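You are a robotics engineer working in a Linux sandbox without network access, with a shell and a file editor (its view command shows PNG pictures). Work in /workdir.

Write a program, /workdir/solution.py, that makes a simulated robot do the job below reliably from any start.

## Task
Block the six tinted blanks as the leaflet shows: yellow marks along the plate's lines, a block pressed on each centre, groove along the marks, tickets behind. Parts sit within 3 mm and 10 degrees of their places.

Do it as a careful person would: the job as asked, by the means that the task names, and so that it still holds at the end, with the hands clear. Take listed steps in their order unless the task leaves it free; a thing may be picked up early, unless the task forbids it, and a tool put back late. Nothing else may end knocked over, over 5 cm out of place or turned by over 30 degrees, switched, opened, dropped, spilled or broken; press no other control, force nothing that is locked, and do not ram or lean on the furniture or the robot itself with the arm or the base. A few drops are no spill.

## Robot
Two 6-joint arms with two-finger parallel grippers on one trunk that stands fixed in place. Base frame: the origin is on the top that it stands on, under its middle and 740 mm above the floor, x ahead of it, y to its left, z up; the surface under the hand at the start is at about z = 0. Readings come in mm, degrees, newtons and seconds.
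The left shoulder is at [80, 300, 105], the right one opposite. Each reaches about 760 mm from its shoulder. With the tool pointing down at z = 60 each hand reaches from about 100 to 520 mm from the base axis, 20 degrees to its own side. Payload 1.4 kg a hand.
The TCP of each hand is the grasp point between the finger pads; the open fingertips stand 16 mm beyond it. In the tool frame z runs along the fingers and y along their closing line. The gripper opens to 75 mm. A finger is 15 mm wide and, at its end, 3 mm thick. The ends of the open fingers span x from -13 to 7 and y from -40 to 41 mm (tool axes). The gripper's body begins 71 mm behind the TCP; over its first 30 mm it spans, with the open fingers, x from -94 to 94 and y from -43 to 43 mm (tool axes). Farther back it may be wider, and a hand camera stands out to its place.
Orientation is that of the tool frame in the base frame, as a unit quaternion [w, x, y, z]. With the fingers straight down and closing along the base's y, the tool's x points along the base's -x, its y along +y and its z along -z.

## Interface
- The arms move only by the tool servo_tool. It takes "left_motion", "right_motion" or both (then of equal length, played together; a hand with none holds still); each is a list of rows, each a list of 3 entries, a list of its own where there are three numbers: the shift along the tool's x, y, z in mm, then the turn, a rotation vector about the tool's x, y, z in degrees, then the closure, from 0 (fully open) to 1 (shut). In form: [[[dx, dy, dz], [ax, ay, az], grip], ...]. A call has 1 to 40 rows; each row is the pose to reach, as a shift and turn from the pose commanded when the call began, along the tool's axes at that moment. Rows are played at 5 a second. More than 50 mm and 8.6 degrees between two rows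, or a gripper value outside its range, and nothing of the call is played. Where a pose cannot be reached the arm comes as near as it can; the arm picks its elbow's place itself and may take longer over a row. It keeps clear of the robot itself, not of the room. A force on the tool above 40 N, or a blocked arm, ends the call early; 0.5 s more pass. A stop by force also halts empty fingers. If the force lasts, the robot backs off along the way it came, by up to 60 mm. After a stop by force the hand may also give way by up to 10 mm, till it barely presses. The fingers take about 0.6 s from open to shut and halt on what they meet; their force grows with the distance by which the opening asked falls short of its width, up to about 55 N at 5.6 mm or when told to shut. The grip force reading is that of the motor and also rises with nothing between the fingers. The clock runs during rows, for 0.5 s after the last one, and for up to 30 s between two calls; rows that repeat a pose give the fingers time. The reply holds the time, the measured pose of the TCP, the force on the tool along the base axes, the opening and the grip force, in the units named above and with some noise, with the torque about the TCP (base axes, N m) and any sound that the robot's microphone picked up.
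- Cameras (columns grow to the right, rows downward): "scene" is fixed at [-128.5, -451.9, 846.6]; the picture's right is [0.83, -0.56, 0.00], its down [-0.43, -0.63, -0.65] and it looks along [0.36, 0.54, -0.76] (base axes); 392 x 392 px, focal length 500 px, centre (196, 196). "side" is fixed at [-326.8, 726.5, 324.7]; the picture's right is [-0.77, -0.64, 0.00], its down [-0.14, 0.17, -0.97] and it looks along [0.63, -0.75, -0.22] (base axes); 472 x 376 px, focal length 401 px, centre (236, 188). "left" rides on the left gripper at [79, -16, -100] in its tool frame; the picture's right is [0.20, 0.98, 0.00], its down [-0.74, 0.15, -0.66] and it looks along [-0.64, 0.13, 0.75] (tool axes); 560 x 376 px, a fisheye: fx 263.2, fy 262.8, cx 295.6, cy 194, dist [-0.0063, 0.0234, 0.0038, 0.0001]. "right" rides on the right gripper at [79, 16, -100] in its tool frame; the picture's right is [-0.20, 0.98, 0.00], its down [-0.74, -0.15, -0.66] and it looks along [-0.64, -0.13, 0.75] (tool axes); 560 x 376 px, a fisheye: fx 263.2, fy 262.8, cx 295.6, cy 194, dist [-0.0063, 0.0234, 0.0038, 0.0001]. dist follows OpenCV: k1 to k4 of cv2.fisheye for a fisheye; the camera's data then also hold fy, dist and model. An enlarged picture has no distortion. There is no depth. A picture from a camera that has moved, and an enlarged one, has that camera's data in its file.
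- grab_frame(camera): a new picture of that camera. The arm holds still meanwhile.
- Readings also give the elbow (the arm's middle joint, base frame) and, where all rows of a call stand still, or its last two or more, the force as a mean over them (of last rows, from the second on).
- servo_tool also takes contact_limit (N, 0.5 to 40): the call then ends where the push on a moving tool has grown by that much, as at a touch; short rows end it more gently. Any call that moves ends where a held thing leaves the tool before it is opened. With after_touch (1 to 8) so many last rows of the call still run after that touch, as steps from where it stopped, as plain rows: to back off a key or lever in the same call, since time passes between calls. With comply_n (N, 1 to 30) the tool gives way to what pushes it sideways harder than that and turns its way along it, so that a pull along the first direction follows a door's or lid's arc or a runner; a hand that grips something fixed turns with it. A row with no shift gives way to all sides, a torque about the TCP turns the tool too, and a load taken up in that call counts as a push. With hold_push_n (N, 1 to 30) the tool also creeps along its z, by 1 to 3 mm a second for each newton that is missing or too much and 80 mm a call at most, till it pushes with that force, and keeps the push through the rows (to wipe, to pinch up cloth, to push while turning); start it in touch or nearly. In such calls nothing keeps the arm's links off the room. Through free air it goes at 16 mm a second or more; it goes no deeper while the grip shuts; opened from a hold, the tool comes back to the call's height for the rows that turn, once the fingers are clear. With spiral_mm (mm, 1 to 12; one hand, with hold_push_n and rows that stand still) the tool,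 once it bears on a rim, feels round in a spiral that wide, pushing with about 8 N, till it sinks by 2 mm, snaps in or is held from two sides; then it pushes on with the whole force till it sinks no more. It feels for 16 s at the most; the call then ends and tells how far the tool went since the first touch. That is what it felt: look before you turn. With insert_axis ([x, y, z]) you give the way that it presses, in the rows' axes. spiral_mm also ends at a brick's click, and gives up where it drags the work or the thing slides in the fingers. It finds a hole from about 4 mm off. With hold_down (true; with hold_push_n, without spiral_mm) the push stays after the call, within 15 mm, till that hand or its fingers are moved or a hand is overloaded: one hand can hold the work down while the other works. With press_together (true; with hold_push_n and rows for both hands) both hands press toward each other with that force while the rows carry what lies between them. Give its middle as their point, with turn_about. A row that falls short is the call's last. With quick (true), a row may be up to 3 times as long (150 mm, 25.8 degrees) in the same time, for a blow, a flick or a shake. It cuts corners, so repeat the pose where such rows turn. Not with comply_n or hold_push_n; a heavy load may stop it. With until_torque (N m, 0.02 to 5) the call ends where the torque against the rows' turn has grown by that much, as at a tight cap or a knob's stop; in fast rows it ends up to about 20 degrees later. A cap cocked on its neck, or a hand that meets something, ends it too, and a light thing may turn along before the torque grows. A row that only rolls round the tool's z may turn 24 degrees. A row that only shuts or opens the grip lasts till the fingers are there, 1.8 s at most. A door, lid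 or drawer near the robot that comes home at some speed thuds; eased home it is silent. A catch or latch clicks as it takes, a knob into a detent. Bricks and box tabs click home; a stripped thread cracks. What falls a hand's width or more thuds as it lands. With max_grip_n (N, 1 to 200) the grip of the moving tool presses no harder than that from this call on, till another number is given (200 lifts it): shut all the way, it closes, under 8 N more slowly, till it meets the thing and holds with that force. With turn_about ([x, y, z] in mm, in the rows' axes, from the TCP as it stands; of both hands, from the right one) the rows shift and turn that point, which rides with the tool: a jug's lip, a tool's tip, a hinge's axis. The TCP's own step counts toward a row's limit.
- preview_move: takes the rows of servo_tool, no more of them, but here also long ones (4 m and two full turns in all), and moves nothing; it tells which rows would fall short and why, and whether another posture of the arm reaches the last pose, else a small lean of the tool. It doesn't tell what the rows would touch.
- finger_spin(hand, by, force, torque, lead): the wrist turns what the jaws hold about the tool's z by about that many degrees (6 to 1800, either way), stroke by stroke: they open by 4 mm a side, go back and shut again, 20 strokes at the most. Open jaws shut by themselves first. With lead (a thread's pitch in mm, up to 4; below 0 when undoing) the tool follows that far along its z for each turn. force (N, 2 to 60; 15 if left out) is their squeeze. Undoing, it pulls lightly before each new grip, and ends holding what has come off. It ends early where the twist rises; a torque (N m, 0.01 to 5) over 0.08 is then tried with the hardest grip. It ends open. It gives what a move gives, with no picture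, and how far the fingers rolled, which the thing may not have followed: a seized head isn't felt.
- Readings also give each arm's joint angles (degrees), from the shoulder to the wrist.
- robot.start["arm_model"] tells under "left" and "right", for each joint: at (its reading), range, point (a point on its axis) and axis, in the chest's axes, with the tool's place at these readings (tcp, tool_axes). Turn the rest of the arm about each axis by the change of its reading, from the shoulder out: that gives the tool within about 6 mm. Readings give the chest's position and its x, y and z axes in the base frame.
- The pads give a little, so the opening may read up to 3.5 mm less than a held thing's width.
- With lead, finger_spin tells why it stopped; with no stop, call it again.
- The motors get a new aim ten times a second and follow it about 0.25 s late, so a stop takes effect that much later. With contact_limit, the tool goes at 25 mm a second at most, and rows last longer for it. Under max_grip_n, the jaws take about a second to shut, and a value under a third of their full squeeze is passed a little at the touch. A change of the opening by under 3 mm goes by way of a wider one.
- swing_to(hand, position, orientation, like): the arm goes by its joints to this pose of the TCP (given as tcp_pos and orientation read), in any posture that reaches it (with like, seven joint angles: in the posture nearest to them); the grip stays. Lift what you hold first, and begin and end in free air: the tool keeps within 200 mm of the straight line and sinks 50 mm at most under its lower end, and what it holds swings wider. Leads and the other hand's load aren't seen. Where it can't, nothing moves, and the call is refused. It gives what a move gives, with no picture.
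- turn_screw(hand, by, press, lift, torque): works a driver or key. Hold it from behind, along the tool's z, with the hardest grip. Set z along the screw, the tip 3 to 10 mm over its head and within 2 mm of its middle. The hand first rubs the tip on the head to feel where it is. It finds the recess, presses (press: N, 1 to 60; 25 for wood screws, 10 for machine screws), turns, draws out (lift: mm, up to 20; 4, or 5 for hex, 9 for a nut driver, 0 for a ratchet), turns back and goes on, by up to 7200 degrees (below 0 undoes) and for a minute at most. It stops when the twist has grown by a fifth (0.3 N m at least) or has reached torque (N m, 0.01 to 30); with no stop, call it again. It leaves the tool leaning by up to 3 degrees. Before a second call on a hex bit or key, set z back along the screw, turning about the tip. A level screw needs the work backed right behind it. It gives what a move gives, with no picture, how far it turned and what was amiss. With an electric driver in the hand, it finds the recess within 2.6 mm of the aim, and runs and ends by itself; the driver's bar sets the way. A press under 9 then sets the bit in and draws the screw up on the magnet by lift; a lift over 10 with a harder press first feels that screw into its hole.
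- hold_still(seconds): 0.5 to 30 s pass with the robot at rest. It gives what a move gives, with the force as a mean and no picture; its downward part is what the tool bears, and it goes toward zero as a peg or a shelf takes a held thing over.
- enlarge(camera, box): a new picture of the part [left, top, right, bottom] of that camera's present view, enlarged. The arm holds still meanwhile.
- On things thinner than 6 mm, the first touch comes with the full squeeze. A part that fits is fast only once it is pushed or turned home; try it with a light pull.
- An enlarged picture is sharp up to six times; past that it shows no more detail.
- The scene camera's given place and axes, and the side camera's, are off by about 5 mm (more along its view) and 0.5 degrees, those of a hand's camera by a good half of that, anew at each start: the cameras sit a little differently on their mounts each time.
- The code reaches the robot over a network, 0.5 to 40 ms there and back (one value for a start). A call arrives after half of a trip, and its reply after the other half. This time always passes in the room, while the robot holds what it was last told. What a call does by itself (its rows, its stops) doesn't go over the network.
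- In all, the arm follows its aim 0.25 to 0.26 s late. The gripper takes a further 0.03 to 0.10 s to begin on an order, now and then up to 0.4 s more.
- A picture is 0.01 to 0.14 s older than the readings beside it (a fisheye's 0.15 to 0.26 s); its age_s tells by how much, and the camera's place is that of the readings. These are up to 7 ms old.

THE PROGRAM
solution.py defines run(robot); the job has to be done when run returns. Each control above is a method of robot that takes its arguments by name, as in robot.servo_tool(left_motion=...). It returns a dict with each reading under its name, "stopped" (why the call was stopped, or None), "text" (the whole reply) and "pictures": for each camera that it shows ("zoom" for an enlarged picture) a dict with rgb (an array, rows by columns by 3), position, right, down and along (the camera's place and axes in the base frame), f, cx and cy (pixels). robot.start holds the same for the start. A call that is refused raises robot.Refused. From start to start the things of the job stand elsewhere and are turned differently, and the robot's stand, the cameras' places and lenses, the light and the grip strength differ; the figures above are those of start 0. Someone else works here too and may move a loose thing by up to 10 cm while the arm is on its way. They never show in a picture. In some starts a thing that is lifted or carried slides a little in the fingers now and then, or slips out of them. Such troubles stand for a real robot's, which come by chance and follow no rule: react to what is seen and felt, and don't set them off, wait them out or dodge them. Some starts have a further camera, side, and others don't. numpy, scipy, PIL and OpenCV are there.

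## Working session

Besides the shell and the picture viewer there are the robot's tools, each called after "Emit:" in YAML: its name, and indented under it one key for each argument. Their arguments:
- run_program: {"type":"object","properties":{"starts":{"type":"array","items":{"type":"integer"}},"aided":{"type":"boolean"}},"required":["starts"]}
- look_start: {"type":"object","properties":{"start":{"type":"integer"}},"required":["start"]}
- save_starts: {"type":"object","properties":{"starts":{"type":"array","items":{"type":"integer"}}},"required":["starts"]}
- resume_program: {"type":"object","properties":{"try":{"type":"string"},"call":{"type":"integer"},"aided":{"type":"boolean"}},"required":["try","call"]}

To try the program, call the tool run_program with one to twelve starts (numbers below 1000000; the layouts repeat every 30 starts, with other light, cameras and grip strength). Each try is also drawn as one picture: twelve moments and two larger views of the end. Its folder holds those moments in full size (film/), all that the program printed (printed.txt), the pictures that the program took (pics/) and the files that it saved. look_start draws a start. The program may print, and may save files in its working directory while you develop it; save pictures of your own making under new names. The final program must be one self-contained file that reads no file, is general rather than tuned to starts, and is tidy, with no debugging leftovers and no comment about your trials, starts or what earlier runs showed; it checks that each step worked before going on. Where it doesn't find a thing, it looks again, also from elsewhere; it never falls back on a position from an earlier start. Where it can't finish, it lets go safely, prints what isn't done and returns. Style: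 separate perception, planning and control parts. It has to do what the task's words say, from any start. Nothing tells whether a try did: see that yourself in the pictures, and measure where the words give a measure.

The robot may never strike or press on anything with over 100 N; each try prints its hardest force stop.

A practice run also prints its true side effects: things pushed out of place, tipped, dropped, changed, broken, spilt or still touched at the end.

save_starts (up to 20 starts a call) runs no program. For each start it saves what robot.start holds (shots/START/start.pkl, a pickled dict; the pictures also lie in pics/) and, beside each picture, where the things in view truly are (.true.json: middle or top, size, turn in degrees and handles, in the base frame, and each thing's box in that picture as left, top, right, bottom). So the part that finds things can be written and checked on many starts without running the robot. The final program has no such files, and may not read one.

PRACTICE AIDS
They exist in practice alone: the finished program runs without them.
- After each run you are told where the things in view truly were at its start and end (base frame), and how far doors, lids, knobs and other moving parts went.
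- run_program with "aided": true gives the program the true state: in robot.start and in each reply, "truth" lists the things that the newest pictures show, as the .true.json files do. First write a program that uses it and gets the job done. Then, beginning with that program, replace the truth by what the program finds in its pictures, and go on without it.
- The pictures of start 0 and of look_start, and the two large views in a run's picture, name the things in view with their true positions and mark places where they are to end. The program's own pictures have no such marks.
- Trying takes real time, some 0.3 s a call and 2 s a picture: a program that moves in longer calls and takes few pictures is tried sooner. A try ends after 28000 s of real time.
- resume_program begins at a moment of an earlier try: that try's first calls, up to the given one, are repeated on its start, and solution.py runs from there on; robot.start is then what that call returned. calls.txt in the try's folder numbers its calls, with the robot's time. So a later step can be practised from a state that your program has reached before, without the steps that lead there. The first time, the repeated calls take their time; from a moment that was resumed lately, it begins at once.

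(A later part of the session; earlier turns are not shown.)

```bash
cd /workdir; ls; wc -l src/*.py; cat src/60_handle.py
```

```text
_sol.py
ac.py
al.py
am.py
am2.py
at.py
at2.py
b1.py
b2.py
b3.py
b4.py
b5.py
ba.py
ba2.pkl
ba2.py
ba3.pkl
ba3.py
ba4.py
bd.pkl
bd.py
bp.pkl
bp.py
bt.py
build.sh
c1.py
c2.py
c3.py
c4.py
c5.py
c6.py
c7.py
cam.py
camlib.py
cr.py
dev.py
devlog.py
devwrap.py
dv.pkl
dv.py
dv2.py
e1.py
e2.py
ed.py
ends.py
ends2.py
find1.py
g1.py
g2.py
g3.py
h1.py
h2.py
hb
hb1.py
hb2.py
hb3.py
hb4.py
hb5.py
hb6.py
hc
hc1.py
hc3.py
hc6.py
j1.py
j2.py
j3.py
j4.py
j5.py
j6.py
jd.py
kin.py
kinlib.py
lag.py
lg.pkl
lg.py
lg2.py
lg3.py
lint.py
mc.py
mk1.py
mont.py
o1.py
o2.py
o3.py
o4.py
o5.py
pic.py
pics
pl1.py
pl2.py
pl3.py
pl4.py
pl5.py
pl5b.py
pl6.py
pl7.py
pl8.py
plates.pkl
plot.py
pu.py
pv1.py
q1.py
q2.py
q3.py
q4.py
q5.py
q6.py
ra.py
ra2.py
ra3.py
reach.py
rp.py
rp2.py
runs
shots
show.py
sm.py
smoke.py
solution.py
src
src_020
src_024
src_025b
src_031
src_036
src_038
src_041
st.py
start0
t1.py
t2.py
t3.py
t4.py
t5.py
t6.py
t7.py
t8.py
tab.py
tq.py
tx.py
tx2.py
v
views.pkl
x1.py
x10.py
x11.py
x12.py
x13.py
x2.py
x3.py
x4.py
x5.py
x6.py
x7.py
x8.py
x9.py
xlib.py
xr.py
zs.py
   223 src/10_geometry.py
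    85 src/20_edges.py
   156 src/22_models.py
   200 src/30_trace.py
   251 src/32_scene.py
   141 src/34_spot.py
   200 src/36_eyes.py
   178 src/40_plan.py
   243 src/50_control.py
   191 src/60_handle.py
   279 src/70_job.py
  2147 total


class Handler:
    """Picks up and sets down parts, steering each step by the hand's camera.

    A goal is a function that gives a part's pose to be, as the estimate now has it.
    """

    PRESS = 24.0             # newtons on a block

    def __init__(self, scene, eyes):
        self.scene, self.eyes = scene, eyes

    def pick(self, part, plan, base=None):
        """Grasps and lifts a part, which may stand on a base. Gives the pose that it stood at."""
        arm, how = plan.arm, HANDLING[part.kind]
        point = carry(inverse(plan.grip), (0, 0, how.contact))

        def grasp(height=0.0):
            return shift(z=height) @ self.scene.pose(part) @ plan.grip

        arm.set_opening(how.opening)
        arm.travel(grasp(HOVER))
        self.eyes.follow(arm, part, base)
        if distance(arm.pose, grasp()) > 2.5:
            arm.move(grasp(HOVER - 4), pace=0.5)
        arm.move(grasp(1), pace=0.4, free=False)
        for _ in range(4):
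            self.eyes.follow(arm, part)
            miss = carry(arm.pose, point) - carry(grasp(), point)
            if max(np.linalg.norm(miss[:2]), abs(miss[2])) < how.slack:
                break
            arm.nudge(grasp(), point, 0.9)
            arm.level(grasp(), point)
        if np.linalg.norm(miss) > 5:
            raise Setback(f"the fingers do not get round the {part}")
        arm.grip(0, max_grip_n=how.squeeze)
        if not self.holds(arm, part):
            raise Setback(f"the fingers missed the {part}")
        stood = self.scene.pose(part)
        self.scene.put(part, stood, arm.side)
        part.local = between_pads(part.local, part.kind, how.contact)
        arm.move(shift(z=HOVER) @ arm.pose, pace=0.4)
        self.eyes.follow(arm, part)
        return stood

    @staticmethod
    def holds(arm, part):
        return not arm.slipped and -4.5 < arm.opening - HANDLING[part.kind].width < 1.5

    @staticmethod
    def hand_for(arm, pose, lead=(0, 0, 0)):
        """The hand's pose with its load at a pose, and where in the hand the load's lead lies."""
        return pose @ inverse(arm.load.local), carry(arm.load.local, lead)

    def miss(self, part, pose, lead=(0, 0, 0)):
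        """How far a part's lead is from where it would be with the part at a pose."""
        return carry(self.scene.pose(part), lead) - carry(pose, lead)

    def place(self, arm, goal, base=None):
        """Brings the held part home to its goal. A block has a base, the blank that it goes on."""
        part = arm.load
        arm.travel(self.hand_for(arm, shift(z=HOVER + 5) @ goal())[0])
        self.eyes.follow(arm, part, base)
        if base:
            self.stick(arm, goal, base)
        else:
            self.insert(arm, goal)

    def leave(self, arm, goal, base=None):
        """Lets go of a part at its goal, and sees that it stays."""
        part = arm.load
        self.release(arm, goal())
        self.eyes.follow(arm, part, base)

    def reseat(self, arm, blank, seat, stood):
        """Sets a blank true on its seat by the held block, which stood on it and sticks to it."""
        part, askew = arm.load, self.scene.pose(blank)
        self.scene.put(blank, seat @ turn(Z, 180 * round(yaw_of(inverse(seat) @ askew) / 180)))

        def goal():
            return self.scene.pose(blank) @ inverse(askew) @ stood

        self.place(arm, goal)
        self.press(arm, part)
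        self.leave(arm, goal, blank)

    def steer(self, arm, goal, lead, within, looks, base=None):
        """Brings the held part's lead over a goal, so that the shoulder alone can lower it there.

        Tells whether that came right within so many looks.
        """
        part, height = arm.load, 13.0 if base else 10.0
        for look in range(looks):
            target = self.hand_for(arm, goal(), lead)
            if look == 0 or np.abs(arm.misaim(*target)).max() > 6:
                arm.poise(*target, height)
            else:
                arm.nudge(*target, 0.7 * within, height)
            self.eyes.follow(arm, part, base)
            if np.abs(arm.misaim(*self.hand_for(arm, goal(), lead))).max() < within * (1 + look / 6):
                return True
        return False

    def stick(self, arm, goal, base):
        """Presses a block onto its blank. The pad takes at the first touch, so it aims well."""
        part = arm.load
        for within in np.linspace(1.1, 1.8, 6):
            if self.steer(arm, goal, (0, 0, 0), 0.55, 7, base):
                arm.swing(*self.hand_for(arm, shift(z=5) @ goal()))
                self.eyes.follow(arm, part, base)
                touches = self.miss(part, goal())[2] < 1.5
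                if touches or np.linalg.norm(arm.misaim(*self.hand_for(arm, goal()))) < within:
                    break
        else:
            raise Setback(f"the {part} could not be steered over its blank")
        try:
            arm.swing_on(*self.hand_for(arm, shift(z=-3) @ goal()))
            self.press(arm, part)
        except Setback:
            self.release(arm, goal())        # lifting it now would lift the blank as well
            raise

    def press(self, arm, part):
        force = self.PRESS
        for _ in range(4):
            arm.push(force, part.local[:3, 3], seconds=2)
            felt = arm.force[2]
            if felt > self.PRESS - 4:
                break
            force += min(5, self.PRESS - felt)
        arm.push(0, part.local[:3, 3])
        if felt < self.PRESS / 2:
            raise Setback(f"the {part} met nothing to be pressed on")

    def insert(self, arm, goal):
        """Lowers a blank between its pins, or a ticket into its slot with one corner first.

        Where it comes down on a rim, it is lifted and tried again, a little to one side.
        """
        part = arm.load
        if part.kind == "ticket":
            near = np.sign(part.local[0, 0])
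            lead, tilt, depth, within = near * TICKET_HALF * X, near * 3.0, SLOT_DEPTH, 0.5
        else:
            lead, tilt, depth, within = np.zeros(3), 0.0, PIN_TOP - PLATE_SEAT_TOP - 2, 0.7
        for aside in 2 * [(0, 0), (0, 0), (0, 0.6), (0, -0.6), (0.7, 0), (-0.7, 0)]:
            entry = shift(*aside, depth) @ shift(*lead) @ turn(Y, tilt) @ shift(*-lead)
            self.steer(arm, lambda: goal() @ entry, lead, within, 4)
            arm.swing(*self.hand_for(arm, shift(z=2) @ goal() @ entry, lead))
            arm.swing_on(*self.hand_for(arm, shift(z=-5.5) @ goal() @ entry, lead))
            self.eyes.follow(arm, part)
            miss = self.miss(part, goal() @ entry, lead)
            if miss[2] < -1.5 and np.linalg.norm(miss[:2]) < 4 and self.sink(arm, goal):
                return
        raise Setback(f"the {part} does not go into its place")

    def sink(self, arm, goal):
        """Lets a part that has entered its place go all the way down. Tells whether it did."""
        for beyond in (1, 3, 6):
            if self.miss(arm.load, goal())[2] < 1.5:
                break
            arm.move(self.hand_for(arm, shift(z=-beyond) @ goal())[0], pace=0.15, free=False)
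            self.eyes.follow(arm, arm.load)
        miss = self.miss(arm.load, goal())
        return miss[2] < 2.7 and np.linalg.norm(miss[:2]) < 4

    def release(self, arm, pose):
        """Opens the fingers and rises, leaving the held part at about a pose."""
        part = arm.load
        self.scene.put(part, pose)
        if part.kind == "block":
            arm.grip(HANDLING["block"].width + 2.5)        # it settles on the dome between the pads
        self.withdraw(arm, part)

    @staticmethod
    def withdraw(arm, part):
        arm.grip(HANDLING[part.kind].opening)
        arm.move(shift(z=HOVER) @ arm.pose, pace=0.5)

    def put_back(self, arm, origin):
        """Returns the held part to where it came from: by sight if it can, else by the readings."""
        try:
            self.place(arm, origin)
            self.leave(arm, origin)
        except Setback:
            if arm.load:
                hand = self.hand_for(arm, origin())[0]
                arm.travel(shift(z=HOVER) @ hand)
                arm.move(hand, pace=0.2, free=False)
                self.release(arm, origin())
```

```bash
cd /workdir; cat src/70_job.py; cat src/40_plan.py
```

```text
# ======================================================================================
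# The job
# ======================================================================================

@dataclass(eq=False)
class Place:
    """Where a part is to end, in the plate's frame. A block's place lies on a blank's."""

    name: str
    kind: str
    colour: str
    local: np.ndarray
    base: object = None
    pressed: bool = False    # whether a block has been pressed on here
    tries: int = 0
    failed: list = field(default_factory=list)       # the hand's grasp poses in the tries that failed


def leaflet_steps():
    """The places, in the leaflet's order: blanks, red blocks, blue blocks, tickets."""
    blanks, blocks = [], []
    for (colour, x), row in zip(ROWS.items(), ("front", "back")):
        seats = [Place(f"the {row} {tint} blank", "blank", tint, flat(x, y, 90, PLATE_SEAT_TOP))
                 for tint, y in COLUMNS.items()]
        blanks += seats
        blocks.append([Place(f"the block on {seat.name}", "block", colour, shift(z=BLANK_TOP) @ seat.local, seat)
                       for seat in seats])
    tickets = [Place(f"the {tint} ticket", "ticket", tint, flat(SLOT_X, y, -90, PLATE_TOP))
               for tint, y in COLUMNS.items()]
    return [blanks, *blocks, tickets]


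class Job:
    TRIES, ROUNDS = 7, 3     # for each place, and for the whole job
    ANGLES = ((0, 0), 0), ((90, 0), 0), ((-80, 0), 0), ((0, 120), 30), ((0, -120), -30)     # to look from
    SWEEP = list(itertools.product((250, 430), range(-300, 501, 200)))

    def __init__(self, robot):
        self.scene = Scene()
        self.left, self.right = self.arms = [Arm(robot, side, self.scene) for side in ("left", "right")]
        self.eyes = Eyes(robot, self.scene)
        self.handler = Handler(self.scene, self.eyes)
        self.steps = leaflet_steps()
        self.active, self.rough, self.angles = None, {}, list(self.ANGLES)

    # ---- looking round

    def middle(self, name):
        """The middle (x, y) of a fixture, as well as it is known."""
        frame = self.scene.frame(name) if name in self.scene.fixtures else flat(*self.rough[name])
        return carry(frame, FIXTURES[name].middle)[:2]

    def engage(self, arm):
        """Parks the other arm before this one goes to work."""
        if arm is not self.active:
            if arm is self.left:
                self.right.travel(parking(self.right, self.middle("right board")[1] - 45))
            else:
                self.left.travel(parking(self.left, self.middle("plate")[1] + 80))
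            self.active = arm

    def overlook(self, point, away, swing=0, first=None):
        """Brings a hand's camera over a point and gives its arm, or None if neither gets there."""
        for arm in sorted(self.arms, key=lambda arm: arm is not (first or self.active)):
            pose = viewpoint(arm, np.r_[point[:2], PLATE_TOP], away, swing)
            if pose is not None:
                self.engage(arm)
                if not arm.meets_robot(route(arm, pose))[1]:
                    arm.travel(pose)
                    return arm
        return None

    def find_fixtures(self):
        """Spots the plate and the boards from afar, then makes sure of each from close by."""
        self.rough = spot_fixtures(self.eyes.fixed_view("scene"))
        for name, first in (("plate", self.left), ("left board", self.left), ("right board", self.right)):
            middles = [self.middle(name)]
            if name != "plate":
                middles.append(carry(self.scene.frame("plate"), (*BESIDE[name], 0))[:2])
            for point in [middle + offset for offset, _ in self.angles for middle in middles] + self.SWEEP:
                arm = self.overlook(point, 330, first=first)
                if arm and self.eyes.find_fixture(arm, name, point):
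                    break
            else:
                raise Setback(f"the {name} cannot be found")
            if name != "plate":
                self.eyes.discover(self.eyes.look(arm), arm, self.middle(name), 170)

    def take_stock(self, *hints):
        """Looks from one place after another, first near the hints, until every part is known."""
        middles = [self.middle(name) for name in self.scene.fixtures]
        views = [(centre + offset, swing) for group in (hints, middles)
                 for offset, swing in self.angles for centre in group]
        for point, swing in views:
            if not self.scene.missing():
                return
            arm = self.overlook(point, 260, swing)
            if arm:
                self.eyes.discover(self.eyes.look(arm), arm, point, 170)

    def inspect(self):
        """Looks over the plate once more, and forgets the parts that do not show where they were."""
        for y in COLUMNS.values():
            point = carry(self.scene.frame("plate"), (30, y, 0))
            arm = next(filter(None, (self.overlook(point, away) for away in (200, 260, 330))), None)
            if arm:
                view = self.eyes.look(arm)
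                for part in [part for part in self.scene.parts
                             if part.support == "plate" and abs(part.local[1, 3] - y) < 40]:
                    if not self.eyes.measure(self.eyes.close_on(view, arm, [part]), part):
                        self.scene.parts.remove(part)
        self.take_stock(self.middle("plate"))

    # ---- what is where

    def occupants(self, place):
        """The parts that stand on a place, well or badly."""
        pose, room = self.scene.frame("plate") @ place.local, 2 * BLANK_RADIUS if place.kind == "blank" else 30
        return [part for part in self.scene.all_of(place.kind)
                if part.support not in self.scene.arms and distance(self.scene.pose(part), pose) < room]

    def holder(self, place):
        """The part that fills a place as the leaflet asks, or None."""
        if place.base and not (place.pressed and self.holder(place.base)):
            return None
        for part in self.occupants(place):
            if part.colour == place.colour:
                miss = inverse(self.goal(place)) @ self.scene.pose(part)
                period = 360 if part.kind == "ticket" else 180
                if np.linalg.norm(miss[:3, 3]) < 2.9 and abs(wrap(yaw_of(miss), period)) < 8:
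                    return part
        return None

    def goal(self, place):
        """The pose for a place's part. A block goes on its blank's centre, erring toward the seat's."""
        pose = self.scene.frame("plate") @ place.local
        if not place.base:
            return pose
        centre = self.scene.pose(self.occupants(place.base)[0]) @ shift(z=BLANK_TOP)
        return shift(*0.25 * (pose - centre)[:2, 3]) @ centre

    def is_stuck(self, part):
        """Whether a blank has a block on it, or a block has been pressed on. One that fell is loose."""
        pose, plate = self.scene.pose(part), self.scene.frame("plate")
        if part.kind == "blank":
            return any(distance(pose, self.scene.pose(block)) < BLANK_RADIUS for block in self.scene.all_of("block"))
        return any(place.pressed and distance(pose, plate @ place.local) < 12
                   for place in itertools.chain(*self.steps))

    def is_blocked(self, place):
        """Whether a seat has its blank with a block on it, so that only the block can set it right."""
        return any(part.colour == place.colour and self.is_stuck(part) for part in self.occupants(place))

    def is_ready(self, place):
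        if place.base:
            return self.holder(place.base) or self.is_blocked(place.base)
        return not self.is_blocked(place)

    def open_places(self, step):
        """The places of a step that are still to be filled, and can be."""
        return [place for place in step
                if not self.holder(place) and place.tries < self.TRIES and self.is_ready(place)]

    def placed_parts(self):
        return [self.holder(place) for step in self.steps for place in step]

    # ---- doing it

    def next_move(self, places):
        """The part, place and plan to go on with, for some places of one step; or None."""
        def plan(part, place):
            occupants = self.occupants(place)
            if part.colour != place.colour or any(other is not part for other in occupants):
                return None
            if self.is_stuck(part) and not (place.base and occupants):
                return None
            return plan_transfer(self.scene, part, self.goal(place), self.arms,
                                 self.occupants(place.base) if place.base else [], place.failed)

        placed = self.placed_parts()
        parts = [part for part in self.scene.all_of(places[0].kind) if part not in placed]
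        plans = [[plan(part, place) for place in places] for part in parts]
        costs = np.array([[plan.cost ** 2 if plan else 1e6 for plan in row] for row in plans])
        moves = [(parts[i], places[j], plans[i][j])
                 for i, j in zip(*linear_sum_assignment(costs.reshape(len(parts), len(places)))) if plans[i][j]]
        return min(moves, key=lambda move: move[2].cost + 5 * (move[2].arm is not self.active), default=None)

    def transfer(self, part, place, plan):
        """Takes a part to its place. After a setback it frees the hand and finds the part anew."""
        arm, support, local = plan.arm, part.support, part.local
        base = place.base and self.occupants(place.base)[0]
        under = base if part in self.occupants(place) else None

        def origin():
            return self.scene.frame(support) @ local

        def goal():
            return self.goal(place) @ plan.flip

        self.engage(arm)
        if not (arm.has_room(origin() @ plan.grip) and arm.has_room(goal() @ plan.grip)):
            return
        place.tries, place.pressed = place.tries + 1, False
        try:
            stood = self.handler.pick(part, plan, under)
            if under and not self.eyes.still_there(arm, under):      # the pad holds: the blank came along
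                place.tries, place.pressed = place.tries + 2, True
                self.handler.reseat(arm, under, self.goal(place.base), stood)
            else:
                self.handler.place(arm, goal, base)
                place.pressed = bool(base)
                self.handler.leave(arm, goal, base)
        except Setback as setback:
            print(f"Trying again for {place.name}: {setback}")
            place.failed.append(origin() @ plan.grip)
            doubtful = {part, setback.part or part}
            hints = [self.scene.pose(other)[:2, 3] for other in doubtful]
            if arm.load and self.handler.holds(arm, part):
                self.handler.put_back(arm, origin)
                hints.append(origin()[:2, 3])
            else:
                self.handler.withdraw(arm, part)
            self.scene.parts = [other for other in self.scene.parts if other not in doubtful]
            self.take_stock(*hints)

    def review(self, places):
        """No way to fill these places is seen, so all parts that are not in place are sought anew."""
        print(f"Looking again for {places[0].name}")
        for place in places:
            place.tries += 2
        placed = self.placed_parts()
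        self.scene.parts = [part for part in self.scene.parts if part in placed]
        self.angles.append(self.angles.pop(0))
        self.take_stock()

    def work(self):
        for _ in range(self.ROUNDS):
            try:
                self.find_fixtures()
                self.take_stock()
                while places := next(filter(None, map(self.open_places, self.steps)), None):
                    if move := self.next_move(places):
                        self.transfer(*move)
                    else:
                        self.review(places)
                self.inspect()
                if not any(map(self.open_places, self.steps)):
                    return
            except Setback as setback:
                print(f"Starting over: {setback}")
                self.let_go()

    def let_go(self):
        """Lowers whatever is still held onto what lies under it, and leaves it there."""
        arm = self.active
        if arm and arm.load:
            part, pose = arm.load, self.scene.pose(arm.load)
            drop = max(0.0, pose[2, 3] - self.scene.floors(pose[None, :2, 3])[0])
            self.scene.parts.remove(part)
            with suppress(Setback):
                arm.move(shift(z=-drop) @ arm.pose, pace=0.2, free=False)
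            with suppress(Setback):
                self.handler.withdraw(arm, part)

    def finish(self):
        if self.active:
            with suppress(Setback):
                self.active.travel(parking(self.active, -1000 * self.active.sign))
        for place in itertools.chain(*self.steps):
            if not self.holder(place):
                print(f"Not done: {place.name}")


def run(robot):
    job = Job(robot)
    job.work()
    job.finish()


# ======================================================================================
# Planning
# ======================================================================================

JOINT_ROOM = 3.0          # degrees to keep from the joints' ends


def upright(point, heading, lean):
    """A hand at a point, fingers down, then leaning by so much toward a heading."""
    return shift(*point) @ turn(Z, heading) @ turn(Y, -lean) @ DOWN


def raised(arm, pose, height):
    """The posture over a pose at a height, leaning outward as far as the reach demands."""
    x, y, _ = pose[:3, 3]
    sideways = turn(Z, arm.kinematics.azimuth((x, y)))[:3, 1]
    options = [shift(x, y, height) @ turn(sideways, -lean) @ shift(*-pose[:3, 3]) @ pose
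               for lean in (0, 1, *range(2, 46, 2))]
    postures, room = arm.solve(options)
    return postures[np.argmax(np.minimum(room, JOINT_ROOM - 1))]


def route(arm, goal, detour=0.0):
    """Postures from where the arm is to a pose, by way of a height that clears the bench.

    With a detour the hand draws in by so much before it goes across.
    """
    start, load = arm.pose, arm.load
    safe = 135.0 if load and load.kind == "ticket" else 100.0
    if distance(start, goal) < 12 and np.linalg.norm(untwist(inverse(start) @ goal)[3:]) < 10:
        safe = max(start[2, 3], goal[2, 3])

    def column(pose):
        heights = np.linspace(pose[2, 3], max(safe, pose[2, 3]), 2 + int(max(0, safe - pose[2, 3]) / 20))
        return [raised(arm, pose, height) for height in heights]

    def drawn_in(pose):
        outward = pose[:2, 3] - arm.kinematics.base[:2]
        pull = np.clip(np.linalg.norm(outward) - 250, 0, detour)
        return raised(arm, shift(*-pull * unit(outward)) @ pose, max(safe, pose[2, 3]))

    up, down = column(start)[1:], column(goal)[::-1]
    stops = [up[-1], *map(drawn_in, (start, goal) if detour else ()), down[0]]
    across = np.concatenate([np.linspace(a, b, 2 + int(np.abs(b - a).max() / 12))[1:]
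                             for a, b in zip(stops, stops[1:])])[:-1]
    across = [posture if pose[2, 3] > safe - 3 else raised(arm, pose, safe)
              for posture, pose in zip(across, arm.forward(across))]
    return up + across + down


def viewpoint(arm, point, away, swing=0.0):
    """A pose from which the camera sees a point clear of the fingers, or None."""
    heading = arm.kinematics.azimuth(point) + swing
    sight = arm.mount[:3, 3] + away * unit([-0.45, 0.12 * arm.sign, 1])
    poses = [upright(point, heading, lean) @ shift(*-sight) for lean in range(0, 41, 4)]
    room = arm.solve(poses)[1]
    return next((pose for pose, free in zip(poses, room) if free > JOINT_ROOM and pose[2, 3] > 95), None)


def parking(arm, work_y):
    """A drawn-in pose clear of the other hand's work, and no farther out, where a wall may be."""
    base = arm.kinematics.base
    outward = np.clip(arm.sign * (work_y - base[1]) + 300, 0, 160)
    heading = arm.sign * np.degrees(np.arcsin(outward / 190))
    return upright(carry(flat(*base[:2], heading), (190, 0, 150)), heading, 0)


@dataclass
class Handling:
    """How a kind of part is held. Heights are over the part's underside."""

    width: float             # between the pads
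    opening: float           # of the fingers, to go round it
    squeeze: float           # newtons
    contact: float           # height of the middle of the pads' touch
    tips: float              # height of the fingertips
    slack: float             # by how much the grasp may be off, sideways or in height
    bend: float              # of the elbow, below which it gets hard to set the part down exactly
    headings: tuple          # of the hand about the part, each with its cost
    flips: tuple = (0, 180)  # the turns in its place that count as right
    offsets: tuple = (0,)    # of the grasp along the part's x
    sways: tuple = (0,)      # by which it can lean about its x in a slot


HANDLING = {
    "blank": Handling(55.0, 67.0, 30.0, 2.7, -6.0, 2.8, 65, tuple(
        (quarter + skew, abs(skew) / 8) for quarter in range(0, 360, 90) for skew in (0, -8, 8))),
    "block": Handling(15.0, 28.0, 55.0, 10.0, 5.3, 2.2, 80, tuple((heading, 0) for heading in range(0, 360, 15))),
    "ticket": Handling(1.1, 14.0, 30.0, 41.0, 32.0, 2.5, 75, ((0, 0), (180, 0)),
                       flips=(0,), offsets=(0, -10, 10, -20, 20), sways=(0, -2.7, 2.7)),
}
HOVER = 25.0


@dataclass
class Plan:
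    cost: float
    arm: object
    grip: np.ndarray         # the hand in the part's frame
    flip: np.ndarray         # the part in its place's frame


@lru_cache(maxsize=None)
def grips(kind):
    """The ways to hold a kind of part: the hand's poses in the part's frame, and their costs."""
    how, poses, costs = HANDLING[kind], [], []
    for (heading, cost), offset, lean in itertools.product(how.headings, how.offsets, range(-15, 36, 5)):
        across = lean / 15 if kind == "block" else -1.0
        sine, cosine = np.sin(np.radians(lean)), np.cos(np.radians(lean))
        corner = max((7 - across) * sine, (-5 - across) * sine)
        along = FINGER_END - (how.contact - how.tips - corner) / cosine
        poses.append(upright((offset, 0, how.contact), heading, lean) @ shift(-across, 0, -along))
        costs.append(cost + abs(offset) / 10 + (lean / (14 if lean > 0 else 7)) ** 2)
    return np.array(poses), np.array(costs)


def turned_alike(poses, pose, degrees):
    return np.einsum("nij,ij->n", poses[:, :3, :3], pose[:3, :3]) > 1 + 2 * np.cos(np.radians(degrees))


def is_tight(arm, poses):
    """Which poses are like one at which the hand is known to come too near the robot's body."""
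    tight = np.zeros(len(poses), bool)
    for pose in arm.tight:
        tight |= turned_alike(poses, pose, 7) & (np.linalg.norm((poses - pose)[:, :3, 3], axis=1) < 20)
    return tight


def reach_costs(arm, poses, bend=45):
    """What it costs an arm to work at each pose and just over it; infinite out of reach.

    It is dear to stretch the arm, and to bring the hand near the robot's own body.
    """
    postures, room = arm.solve(poses)
    room = np.minimum(room, arm.solve(shift(z=HOVER / 2) @ poses)[1])
    stretch = np.maximum(0, bend - postures[:, Kinematics.ELBOW]) / 15
    camera = (arm.kinematics.forward(postures) @ arm.mount)[:, :2, 3] - arm.kinematics.base[:2]
    cramp = np.maximum(0, 100 - np.linalg.norm(camera, axis=1)) / 6
    costs = np.maximum(0, 10 - room) / 4 + stretch ** 2 + cramp ** 2 + 20 * is_tight(arm, poses)
    return np.where(room > JOINT_ROOM, costs, np.inf)


def crowding_cost(pose, opening, obstacles):
    """What it costs to have a hand at a pose among the obstacles; infinite if they touch."""
    gap = np.inf
    for solid in hand_solids(opening) + [CAMERA_BRACKET]:
        solid = solid.at(pose)
        low, high = solid.wire.min(axis=0) - 10, solid.wire.max(axis=0) + 10
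        for other in obstacles:
            if (other.wire.max(axis=0) > low).all() and (other.wire.min(axis=0) < high).all():
                gap = min(gap, solid.gap(other))
    return np.maximum(0, 8 - gap) ** 2 / 8 if gap > 1.5 else np.inf


def plan_transfer(scene, part, goal, arms, ignore, failed):
    """The cheapest way to take a part to a goal, or None. It shuns the grasps that failed."""
    source, how = scene.pose(part), HANDLING[part.kind]
    poses, costs = grips(part.kind)
    costs = costs + sum(3.0 * turned_alike(source @ poses, pose, 25) for pose in failed)
    options = []
    for arm, angle in itertools.product(arms, how.sways):
        sway = shift(z=SLOT_DEPTH) @ turn(X, angle) @ shift(z=-SLOT_DEPTH)
        picking = costs + abs(angle) + reach_costs(arm, source @ sway @ poses) + (0 if arm.side == "left" else 1)
        usable = np.isfinite(picking)
        for flip in [turn(Z, yaw) @ sway for yaw in how.flips] if usable.any() else ():
            total = picking[usable] + reach_costs(arm, goal @ flip @ poses[usable], how.bend)
            options += [(Plan(cost, arm, sway @ grip, flip), goal @ flip @ grip)
                        for cost, grip in zip(total, poses[usable])]
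    obstacles, best = scene.obstacles(but=(part, *ignore)), None
    for plan, end in sorted(options, key=lambda option: option[0].cost):
        if plan.cost >= (best.cost if best else np.inf):
            break
        plan.cost += sum(crowding_cost(pose, how.opening, obstacles) for pose in (source @ plan.grip, end))
        if plan.cost < (best.cost if best else np.inf):
            best = plan
    return best
```

```bash
cd /workdir; cat src/50_control.py
```

```text
# ======================================================================================
# Control
# ======================================================================================

def reported_pose(reply, side):
    pose = shift(*reply[f"{side}_tcp_pos"])
    pose[:3, :3] = Rotation.from_quat(np.roll(reply[f"{side}_orientation"], -1)).as_matrix()
    return pose


class Arm:
    """One arm. Poses are true ones: the errors that the scene has found turn them into readings.

    The joints are springs with friction, so each is aimed a little past where it is to stop.
    By how much is learnt on the way, as a sag plus the friction against the motion.
    """

    FRICTION = np.array([0.23, 0.33, 0.55, 0.62, 0.45, 0.38])      # degrees, to begin with
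    FRICTION_BY_REACH = np.array([0, 0.0016, 0, 0, 0, 0])          # degrees more for each mm
    STIFFNESS = np.array([1.4, 1.4, 1.4, 0.25, 0.18, 0.18])        # N m per degree
    FULL_OPENING = 75.0

    def __init__(self, robot, side, scene):
        self.robot, self.side, self.scene = robot, side, scene
        self.sign = 1 if side == "left" else -1
        self.kinematics = Kinematics(robot.start, side)
        self.mount = (inverse(reported_pose(robot.start, side))
                      @ Picture(robot.start["pictures"][side]).pose)
        self.calibrated, self.closure, self.slipped = False, 0.0, False
        self.adrift = False      # whether the pose that the robot was last told is in doubt
        self.tight = []          # poses that leave the hand too little room by the robot's body
        self.sag, self.friction = np.zeros(6), self.FRICTION
        self.note(robot.start)
        self.aimed = self.joints
        scene.add_arm(self)

    @property
    def pose(self):
        return self.scene.frame(self.side)

    @property
    def errors(self):
        return self.scene.state[Scene.SLOTS[self.side]]

    @property
    def load(self):
        return next((part for part in self.scene.parts if part.support == self.side), None)

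    def note(self, reply):
        """Takes in a reply's readings."""
        angles = np.array(reply[f"{self.side}_joint angles"])[Kinematics.JOINTS]
        self.joints = self.kinematics.solve(reported_pose(reply, self.side), seed=angles)[0][0]
        self.opening = reply[f"{self.side}_grip_width"]
        self.force = np.array(reply.get(f"{self.side}_mean force", reply[f"{self.side}_contact_force"]))

    def forward(self, joints):
        return self.kinematics.forward(joints, self.errors)

    def solve(self, poses):
        return self.kinematics.solve(poses, self.errors)

    def rates(self, joints, point):
        return self.kinematics.rates(joints, point, self.errors)

    def between(self, start, end, pace):
        """The postures after start up to end, one for each row at this pace."""
        step = untwist(inverse(self.kinematics.forward(start)) @ self.kinematics.forward(end))
        turned = max(np.linalg.norm(step[3:]), np.abs(end - start).max())
        count = 1 + int(max(np.linalg.norm(step[:3]) / 32, turned / 6) / pace)
        return np.linspace(start, end, count + 1)[1:]

    def rows(self, aims):
        """The hand's motion through these aims of the joints, as the robot takes it."""
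        to_tool = inverse(self.kinematics.forward(self.aimed))
        steps = [untwist(to_tool @ pose) for pose in self.kinematics.forward(aims)]
        return {f"{self.side}_motion": [[step[:3].tolist(), step[3:].tolist(), self.closure] for step in steps]}

    def meets_robot(self, postures):
        """The robot's own word on whether the arm would meet it: on the way, and at the end."""
        postures = postures[::-(1 + len(postures) // 40)][::-1]
        try:
            word = self.robot.preview_move(**self.rows(postures))["text"]
        except self.robot.Refused:
            return False, False
        return "would meet" in word, "would meet" in word and f" {len(postures)} (" in word

    def has_room(self, pose):
        """Whether the robot's body leaves room to work at a pose. It notes a pose with too little."""
        if is_tight(self, pose[None])[0] or not self.meets_robot(route(self, shift(z=-12) @ pose))[1]:
            return True
        self.tight.append(pose)
        return False

    def aim(self, aims, **options):
        """Plays one row for each aim of the joints, or several where one would be too long."""
        aims = np.clip(aims, *(self.kinematics.limits + (0.2, -0.2)).T)
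        aims = np.concatenate([self.between(*pair, pace=1.3) for pair in zip([self.aimed, *aims], aims)])
        for first in range(0, len(aims), 22):
            batch, before = aims[first:first + 22], self.joints
            try:
                reply = self.robot.servo_tool(**self.rows(batch), **options)
            except self.robot.Refused as refusal:
                raise Setback(f"a move of the {self.side} arm was refused: {refusal}") from None
            self.note(reply)
            moved = np.abs(self.joints - before).max()
            self.scene.loosen(self.side, np.full(6, min(0.15, moved) + min(0.25, 0.006 * moved)))
            trouble = reply["stopped"] or next((key for key in reply if "out of reach" in key), None)
            self.aimed = self.joints if trouble else batch[-1]
            if trouble:
                self.slipped |= "left the tool" in trouble
                self.adrift = "now the measured one" not in trouble
                raise Setback(f"the {self.side} arm stopped: {trouble}")

    def moor(self):
        """After a move that fell short, tells the robot to be at the pose that it reads."""
        if self.adrift:
            joints, pose = self.joints, self.kinematics.forward(self.joints)
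            orientation = np.roll(Rotation.from_matrix(pose[:3, :3]).as_quat(), 1)
            with suppress(self.robot.Refused):
                self.note(self.robot.swing_to(hand=self.side, position=pose[:3, 3].tolist(),
                                              orientation=orientation.tolist(),
                                              like=np.insert(joints, 2, 0).tolist()))
                self.aimed, self.adrift = joints, False

    def follow(self, postures, pace=1.0, free=True):
        """Moves the joints through the postures. A slow move in free air teaches how they lag."""
        aims, here, run = [], self.joints, np.zeros(6)
        for posture in postures:
            change = (posture - here) * (np.abs(posture - here) > 0.12)
            run = np.where(run * change < 0, change, run + change)
            reach = distance(self.kinematics.forward(posture), shift(*self.kinematics.base))
            friction = self.friction + reach * self.FRICTION_BY_REACH
            aims += list(self.between(here, posture, pace) + self.sag + np.sign(run) * friction)
            here = posture
        self.aim(aims + [aims[-1]])
        if free and pace < 1:
            short = np.clip(here - self.joints, -1, 1) * (np.abs(run) > 1.2)
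            self.sag = np.clip(self.sag + 0.1 * short, -0.4, 0.4)
            self.friction = np.clip(self.friction + 0.04 * short * np.sign(run),
                                    self.FRICTION - 0.2, self.FRICTION + 0.4)

    def move(self, pose, **manner):
        """Goes straight to a pose nearby, leaning where the reach demands it."""
        here = self.pose
        step = untwist(inverse(here) @ pose)
        shares = np.linspace(0, 1, 2 + int(np.linalg.norm(step[:3]) / 24))[1:]
        poses = [here @ twist(share * step) for share in shares]
        self.follow([raised(self, pose, pose[2, 3]) for pose in poses], **manner)

    def travel(self, pose):
        """Goes up, across over everything on the bench, and down to a pose."""
        self.moor()
        for detour in (0, 100, 250):
            postures = route(self, pose, detour)
            if not self.meets_robot(postures)[0]:
                self.follow(postures)
                return self.moor()
        raise Setback(f"the robot itself is in the way of its {self.side} arm")

    def trim(self, pose, point):
        """The turns of shoulder and wrist that take a point of the hand where it is at a pose.

        They also bring the hand's heading there. Base and elbow stay: their steps are coarse.
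        """
        used, turns = [Kinematics.SHOULDER, *Kinematics.WRIST], np.zeros(6)
        for _ in range(3):
            here = self.forward(self.joints + turns)
            spin = Rotation.from_matrix(pose[:3, :3] @ here[:3, :3].T).as_rotvec()
            error = np.r_[carry(pose, point) - carry(here, point), spin[2]]
            rates = self.rates(self.joints + turns, carry(here, point))[np.ix_(used, [0, 1, 2, 5])]
            turns[used] += np.degrees(np.linalg.solve(rates.T, error))
        return turns

    def misaim(self, pose, point):
        """By about how many mm each wrist joint keeps a point of the hand from a pose."""
        return self.trim(pose, point) * (0, 0, 0, 4.3, 3.0, 0.6)

    def poise(self, pose, point, height):
        """Goes to the posture from which the shoulder alone lowers a point of the hand to a pose."""
        postures, room = self.solve(pose)
        if room[0] < 0.5:
            raise Setback(f"the {self.side} hand cannot reach the pose that it needs")
        lever = self.rates(postures[0], carry(pose, point))[Kinematics.SHOULDER, 2]
        postures[0, Kinematics.SHOULDER] += np.degrees(height / lever)
        self.follow(postures, pace=0.4)

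    def nudge(self, pose, point, within, height=None):
        """Taps the wrist joints until the shoulder alone can take a point of the hand to a pose.

        A joint jumps when it breaks free, so it gets short taps that grow until it moves.
        With a height, the point is kept about that far over the pose meanwhile.
        """
        rest, extra, last = self.joints + self.sag, np.zeros(6), np.zeros(6)
        for _ in range(8):
            if height and (carry(self.pose, point) - carry(pose, point))[2] < 0.6 * height:
                self.level(shift(z=height) @ pose, point)
                rest = self.joints + self.sag
            turns = np.clip(self.trim(pose, point), -0.55, 0.55) * (np.abs(self.misaim(pose, point)) > within)
            if not turns.any():
                return
            extra *= turns * last > 0
            before, last = self.joints, turns
            rest[Kinematics.WRIST] = (before + self.sag)[Kinematics.WRIST]
            self.aim([rest, rest + 2 * turns + np.sign(turns) * (self.friction + 0.15 + extra), rest + turns])
            extra += 0.2 * (np.abs(self.joints - before) < 0.4 * np.abs(turns))

    def swing(self, pose, point):
        """Raises or lowers a point of the hand to its height at a pose, by the shoulder alone."""
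        turns = self.trim(pose, point) * np.eye(6)[Kinematics.SHOULDER]
        self.follow([self.joints + turns], pace=0.12, free=False)

    def swing_on(self, pose, point):
        """Carries a swing on to a pose's height. The shoulder's lag is taken up, so this is exact."""
        turns = self.trim(pose, point) * np.eye(6)[Kinematics.SHOULDER]
        aims = self.between(self.aimed, self.aimed + turns, pace=0.12)
        self.aim([*aims, aims[-1]])

    def level(self, pose, point):
        """Swings, a little farther each time, until a point of the hand is at its height at a pose."""
        beyond = 0.0
        for _ in range(4):
            short = (carry(pose, point) - carry(self.pose, point))[2]
            if abs(short) < 1.3:
                return
            beyond = beyond + 1.5 * np.sign(short) if beyond * short > 0 else 0.5 * np.sign(short)
            self.swing(shift(z=beyond) @ pose, point)

    def push(self, force, point, seconds=0.4):
        """Winds up the joints so that a point of the hand presses straight down. Zero eases off."""
        torques = -force * self.rates(self.joints, carry(self.pose, point))[:, 2] / 1000
        aims = np.linspace(self.aimed, self.joints + self.sag + torques / self.STIFFNESS, 5)[1:]
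        self.aim([*aims] + [aims[-1]] * round(5 * seconds))

    def set_opening(self, opening):
        """The fingers take this opening during the next move."""
        self.closure = float(np.clip(1 - opening / self.FULL_OPENING, 0, 1))

    def grip(self, opening, **options):
        self.set_opening(opening)
        self.slipped = False
        self.aim([self.joints + self.sag] * 3, **options)
```

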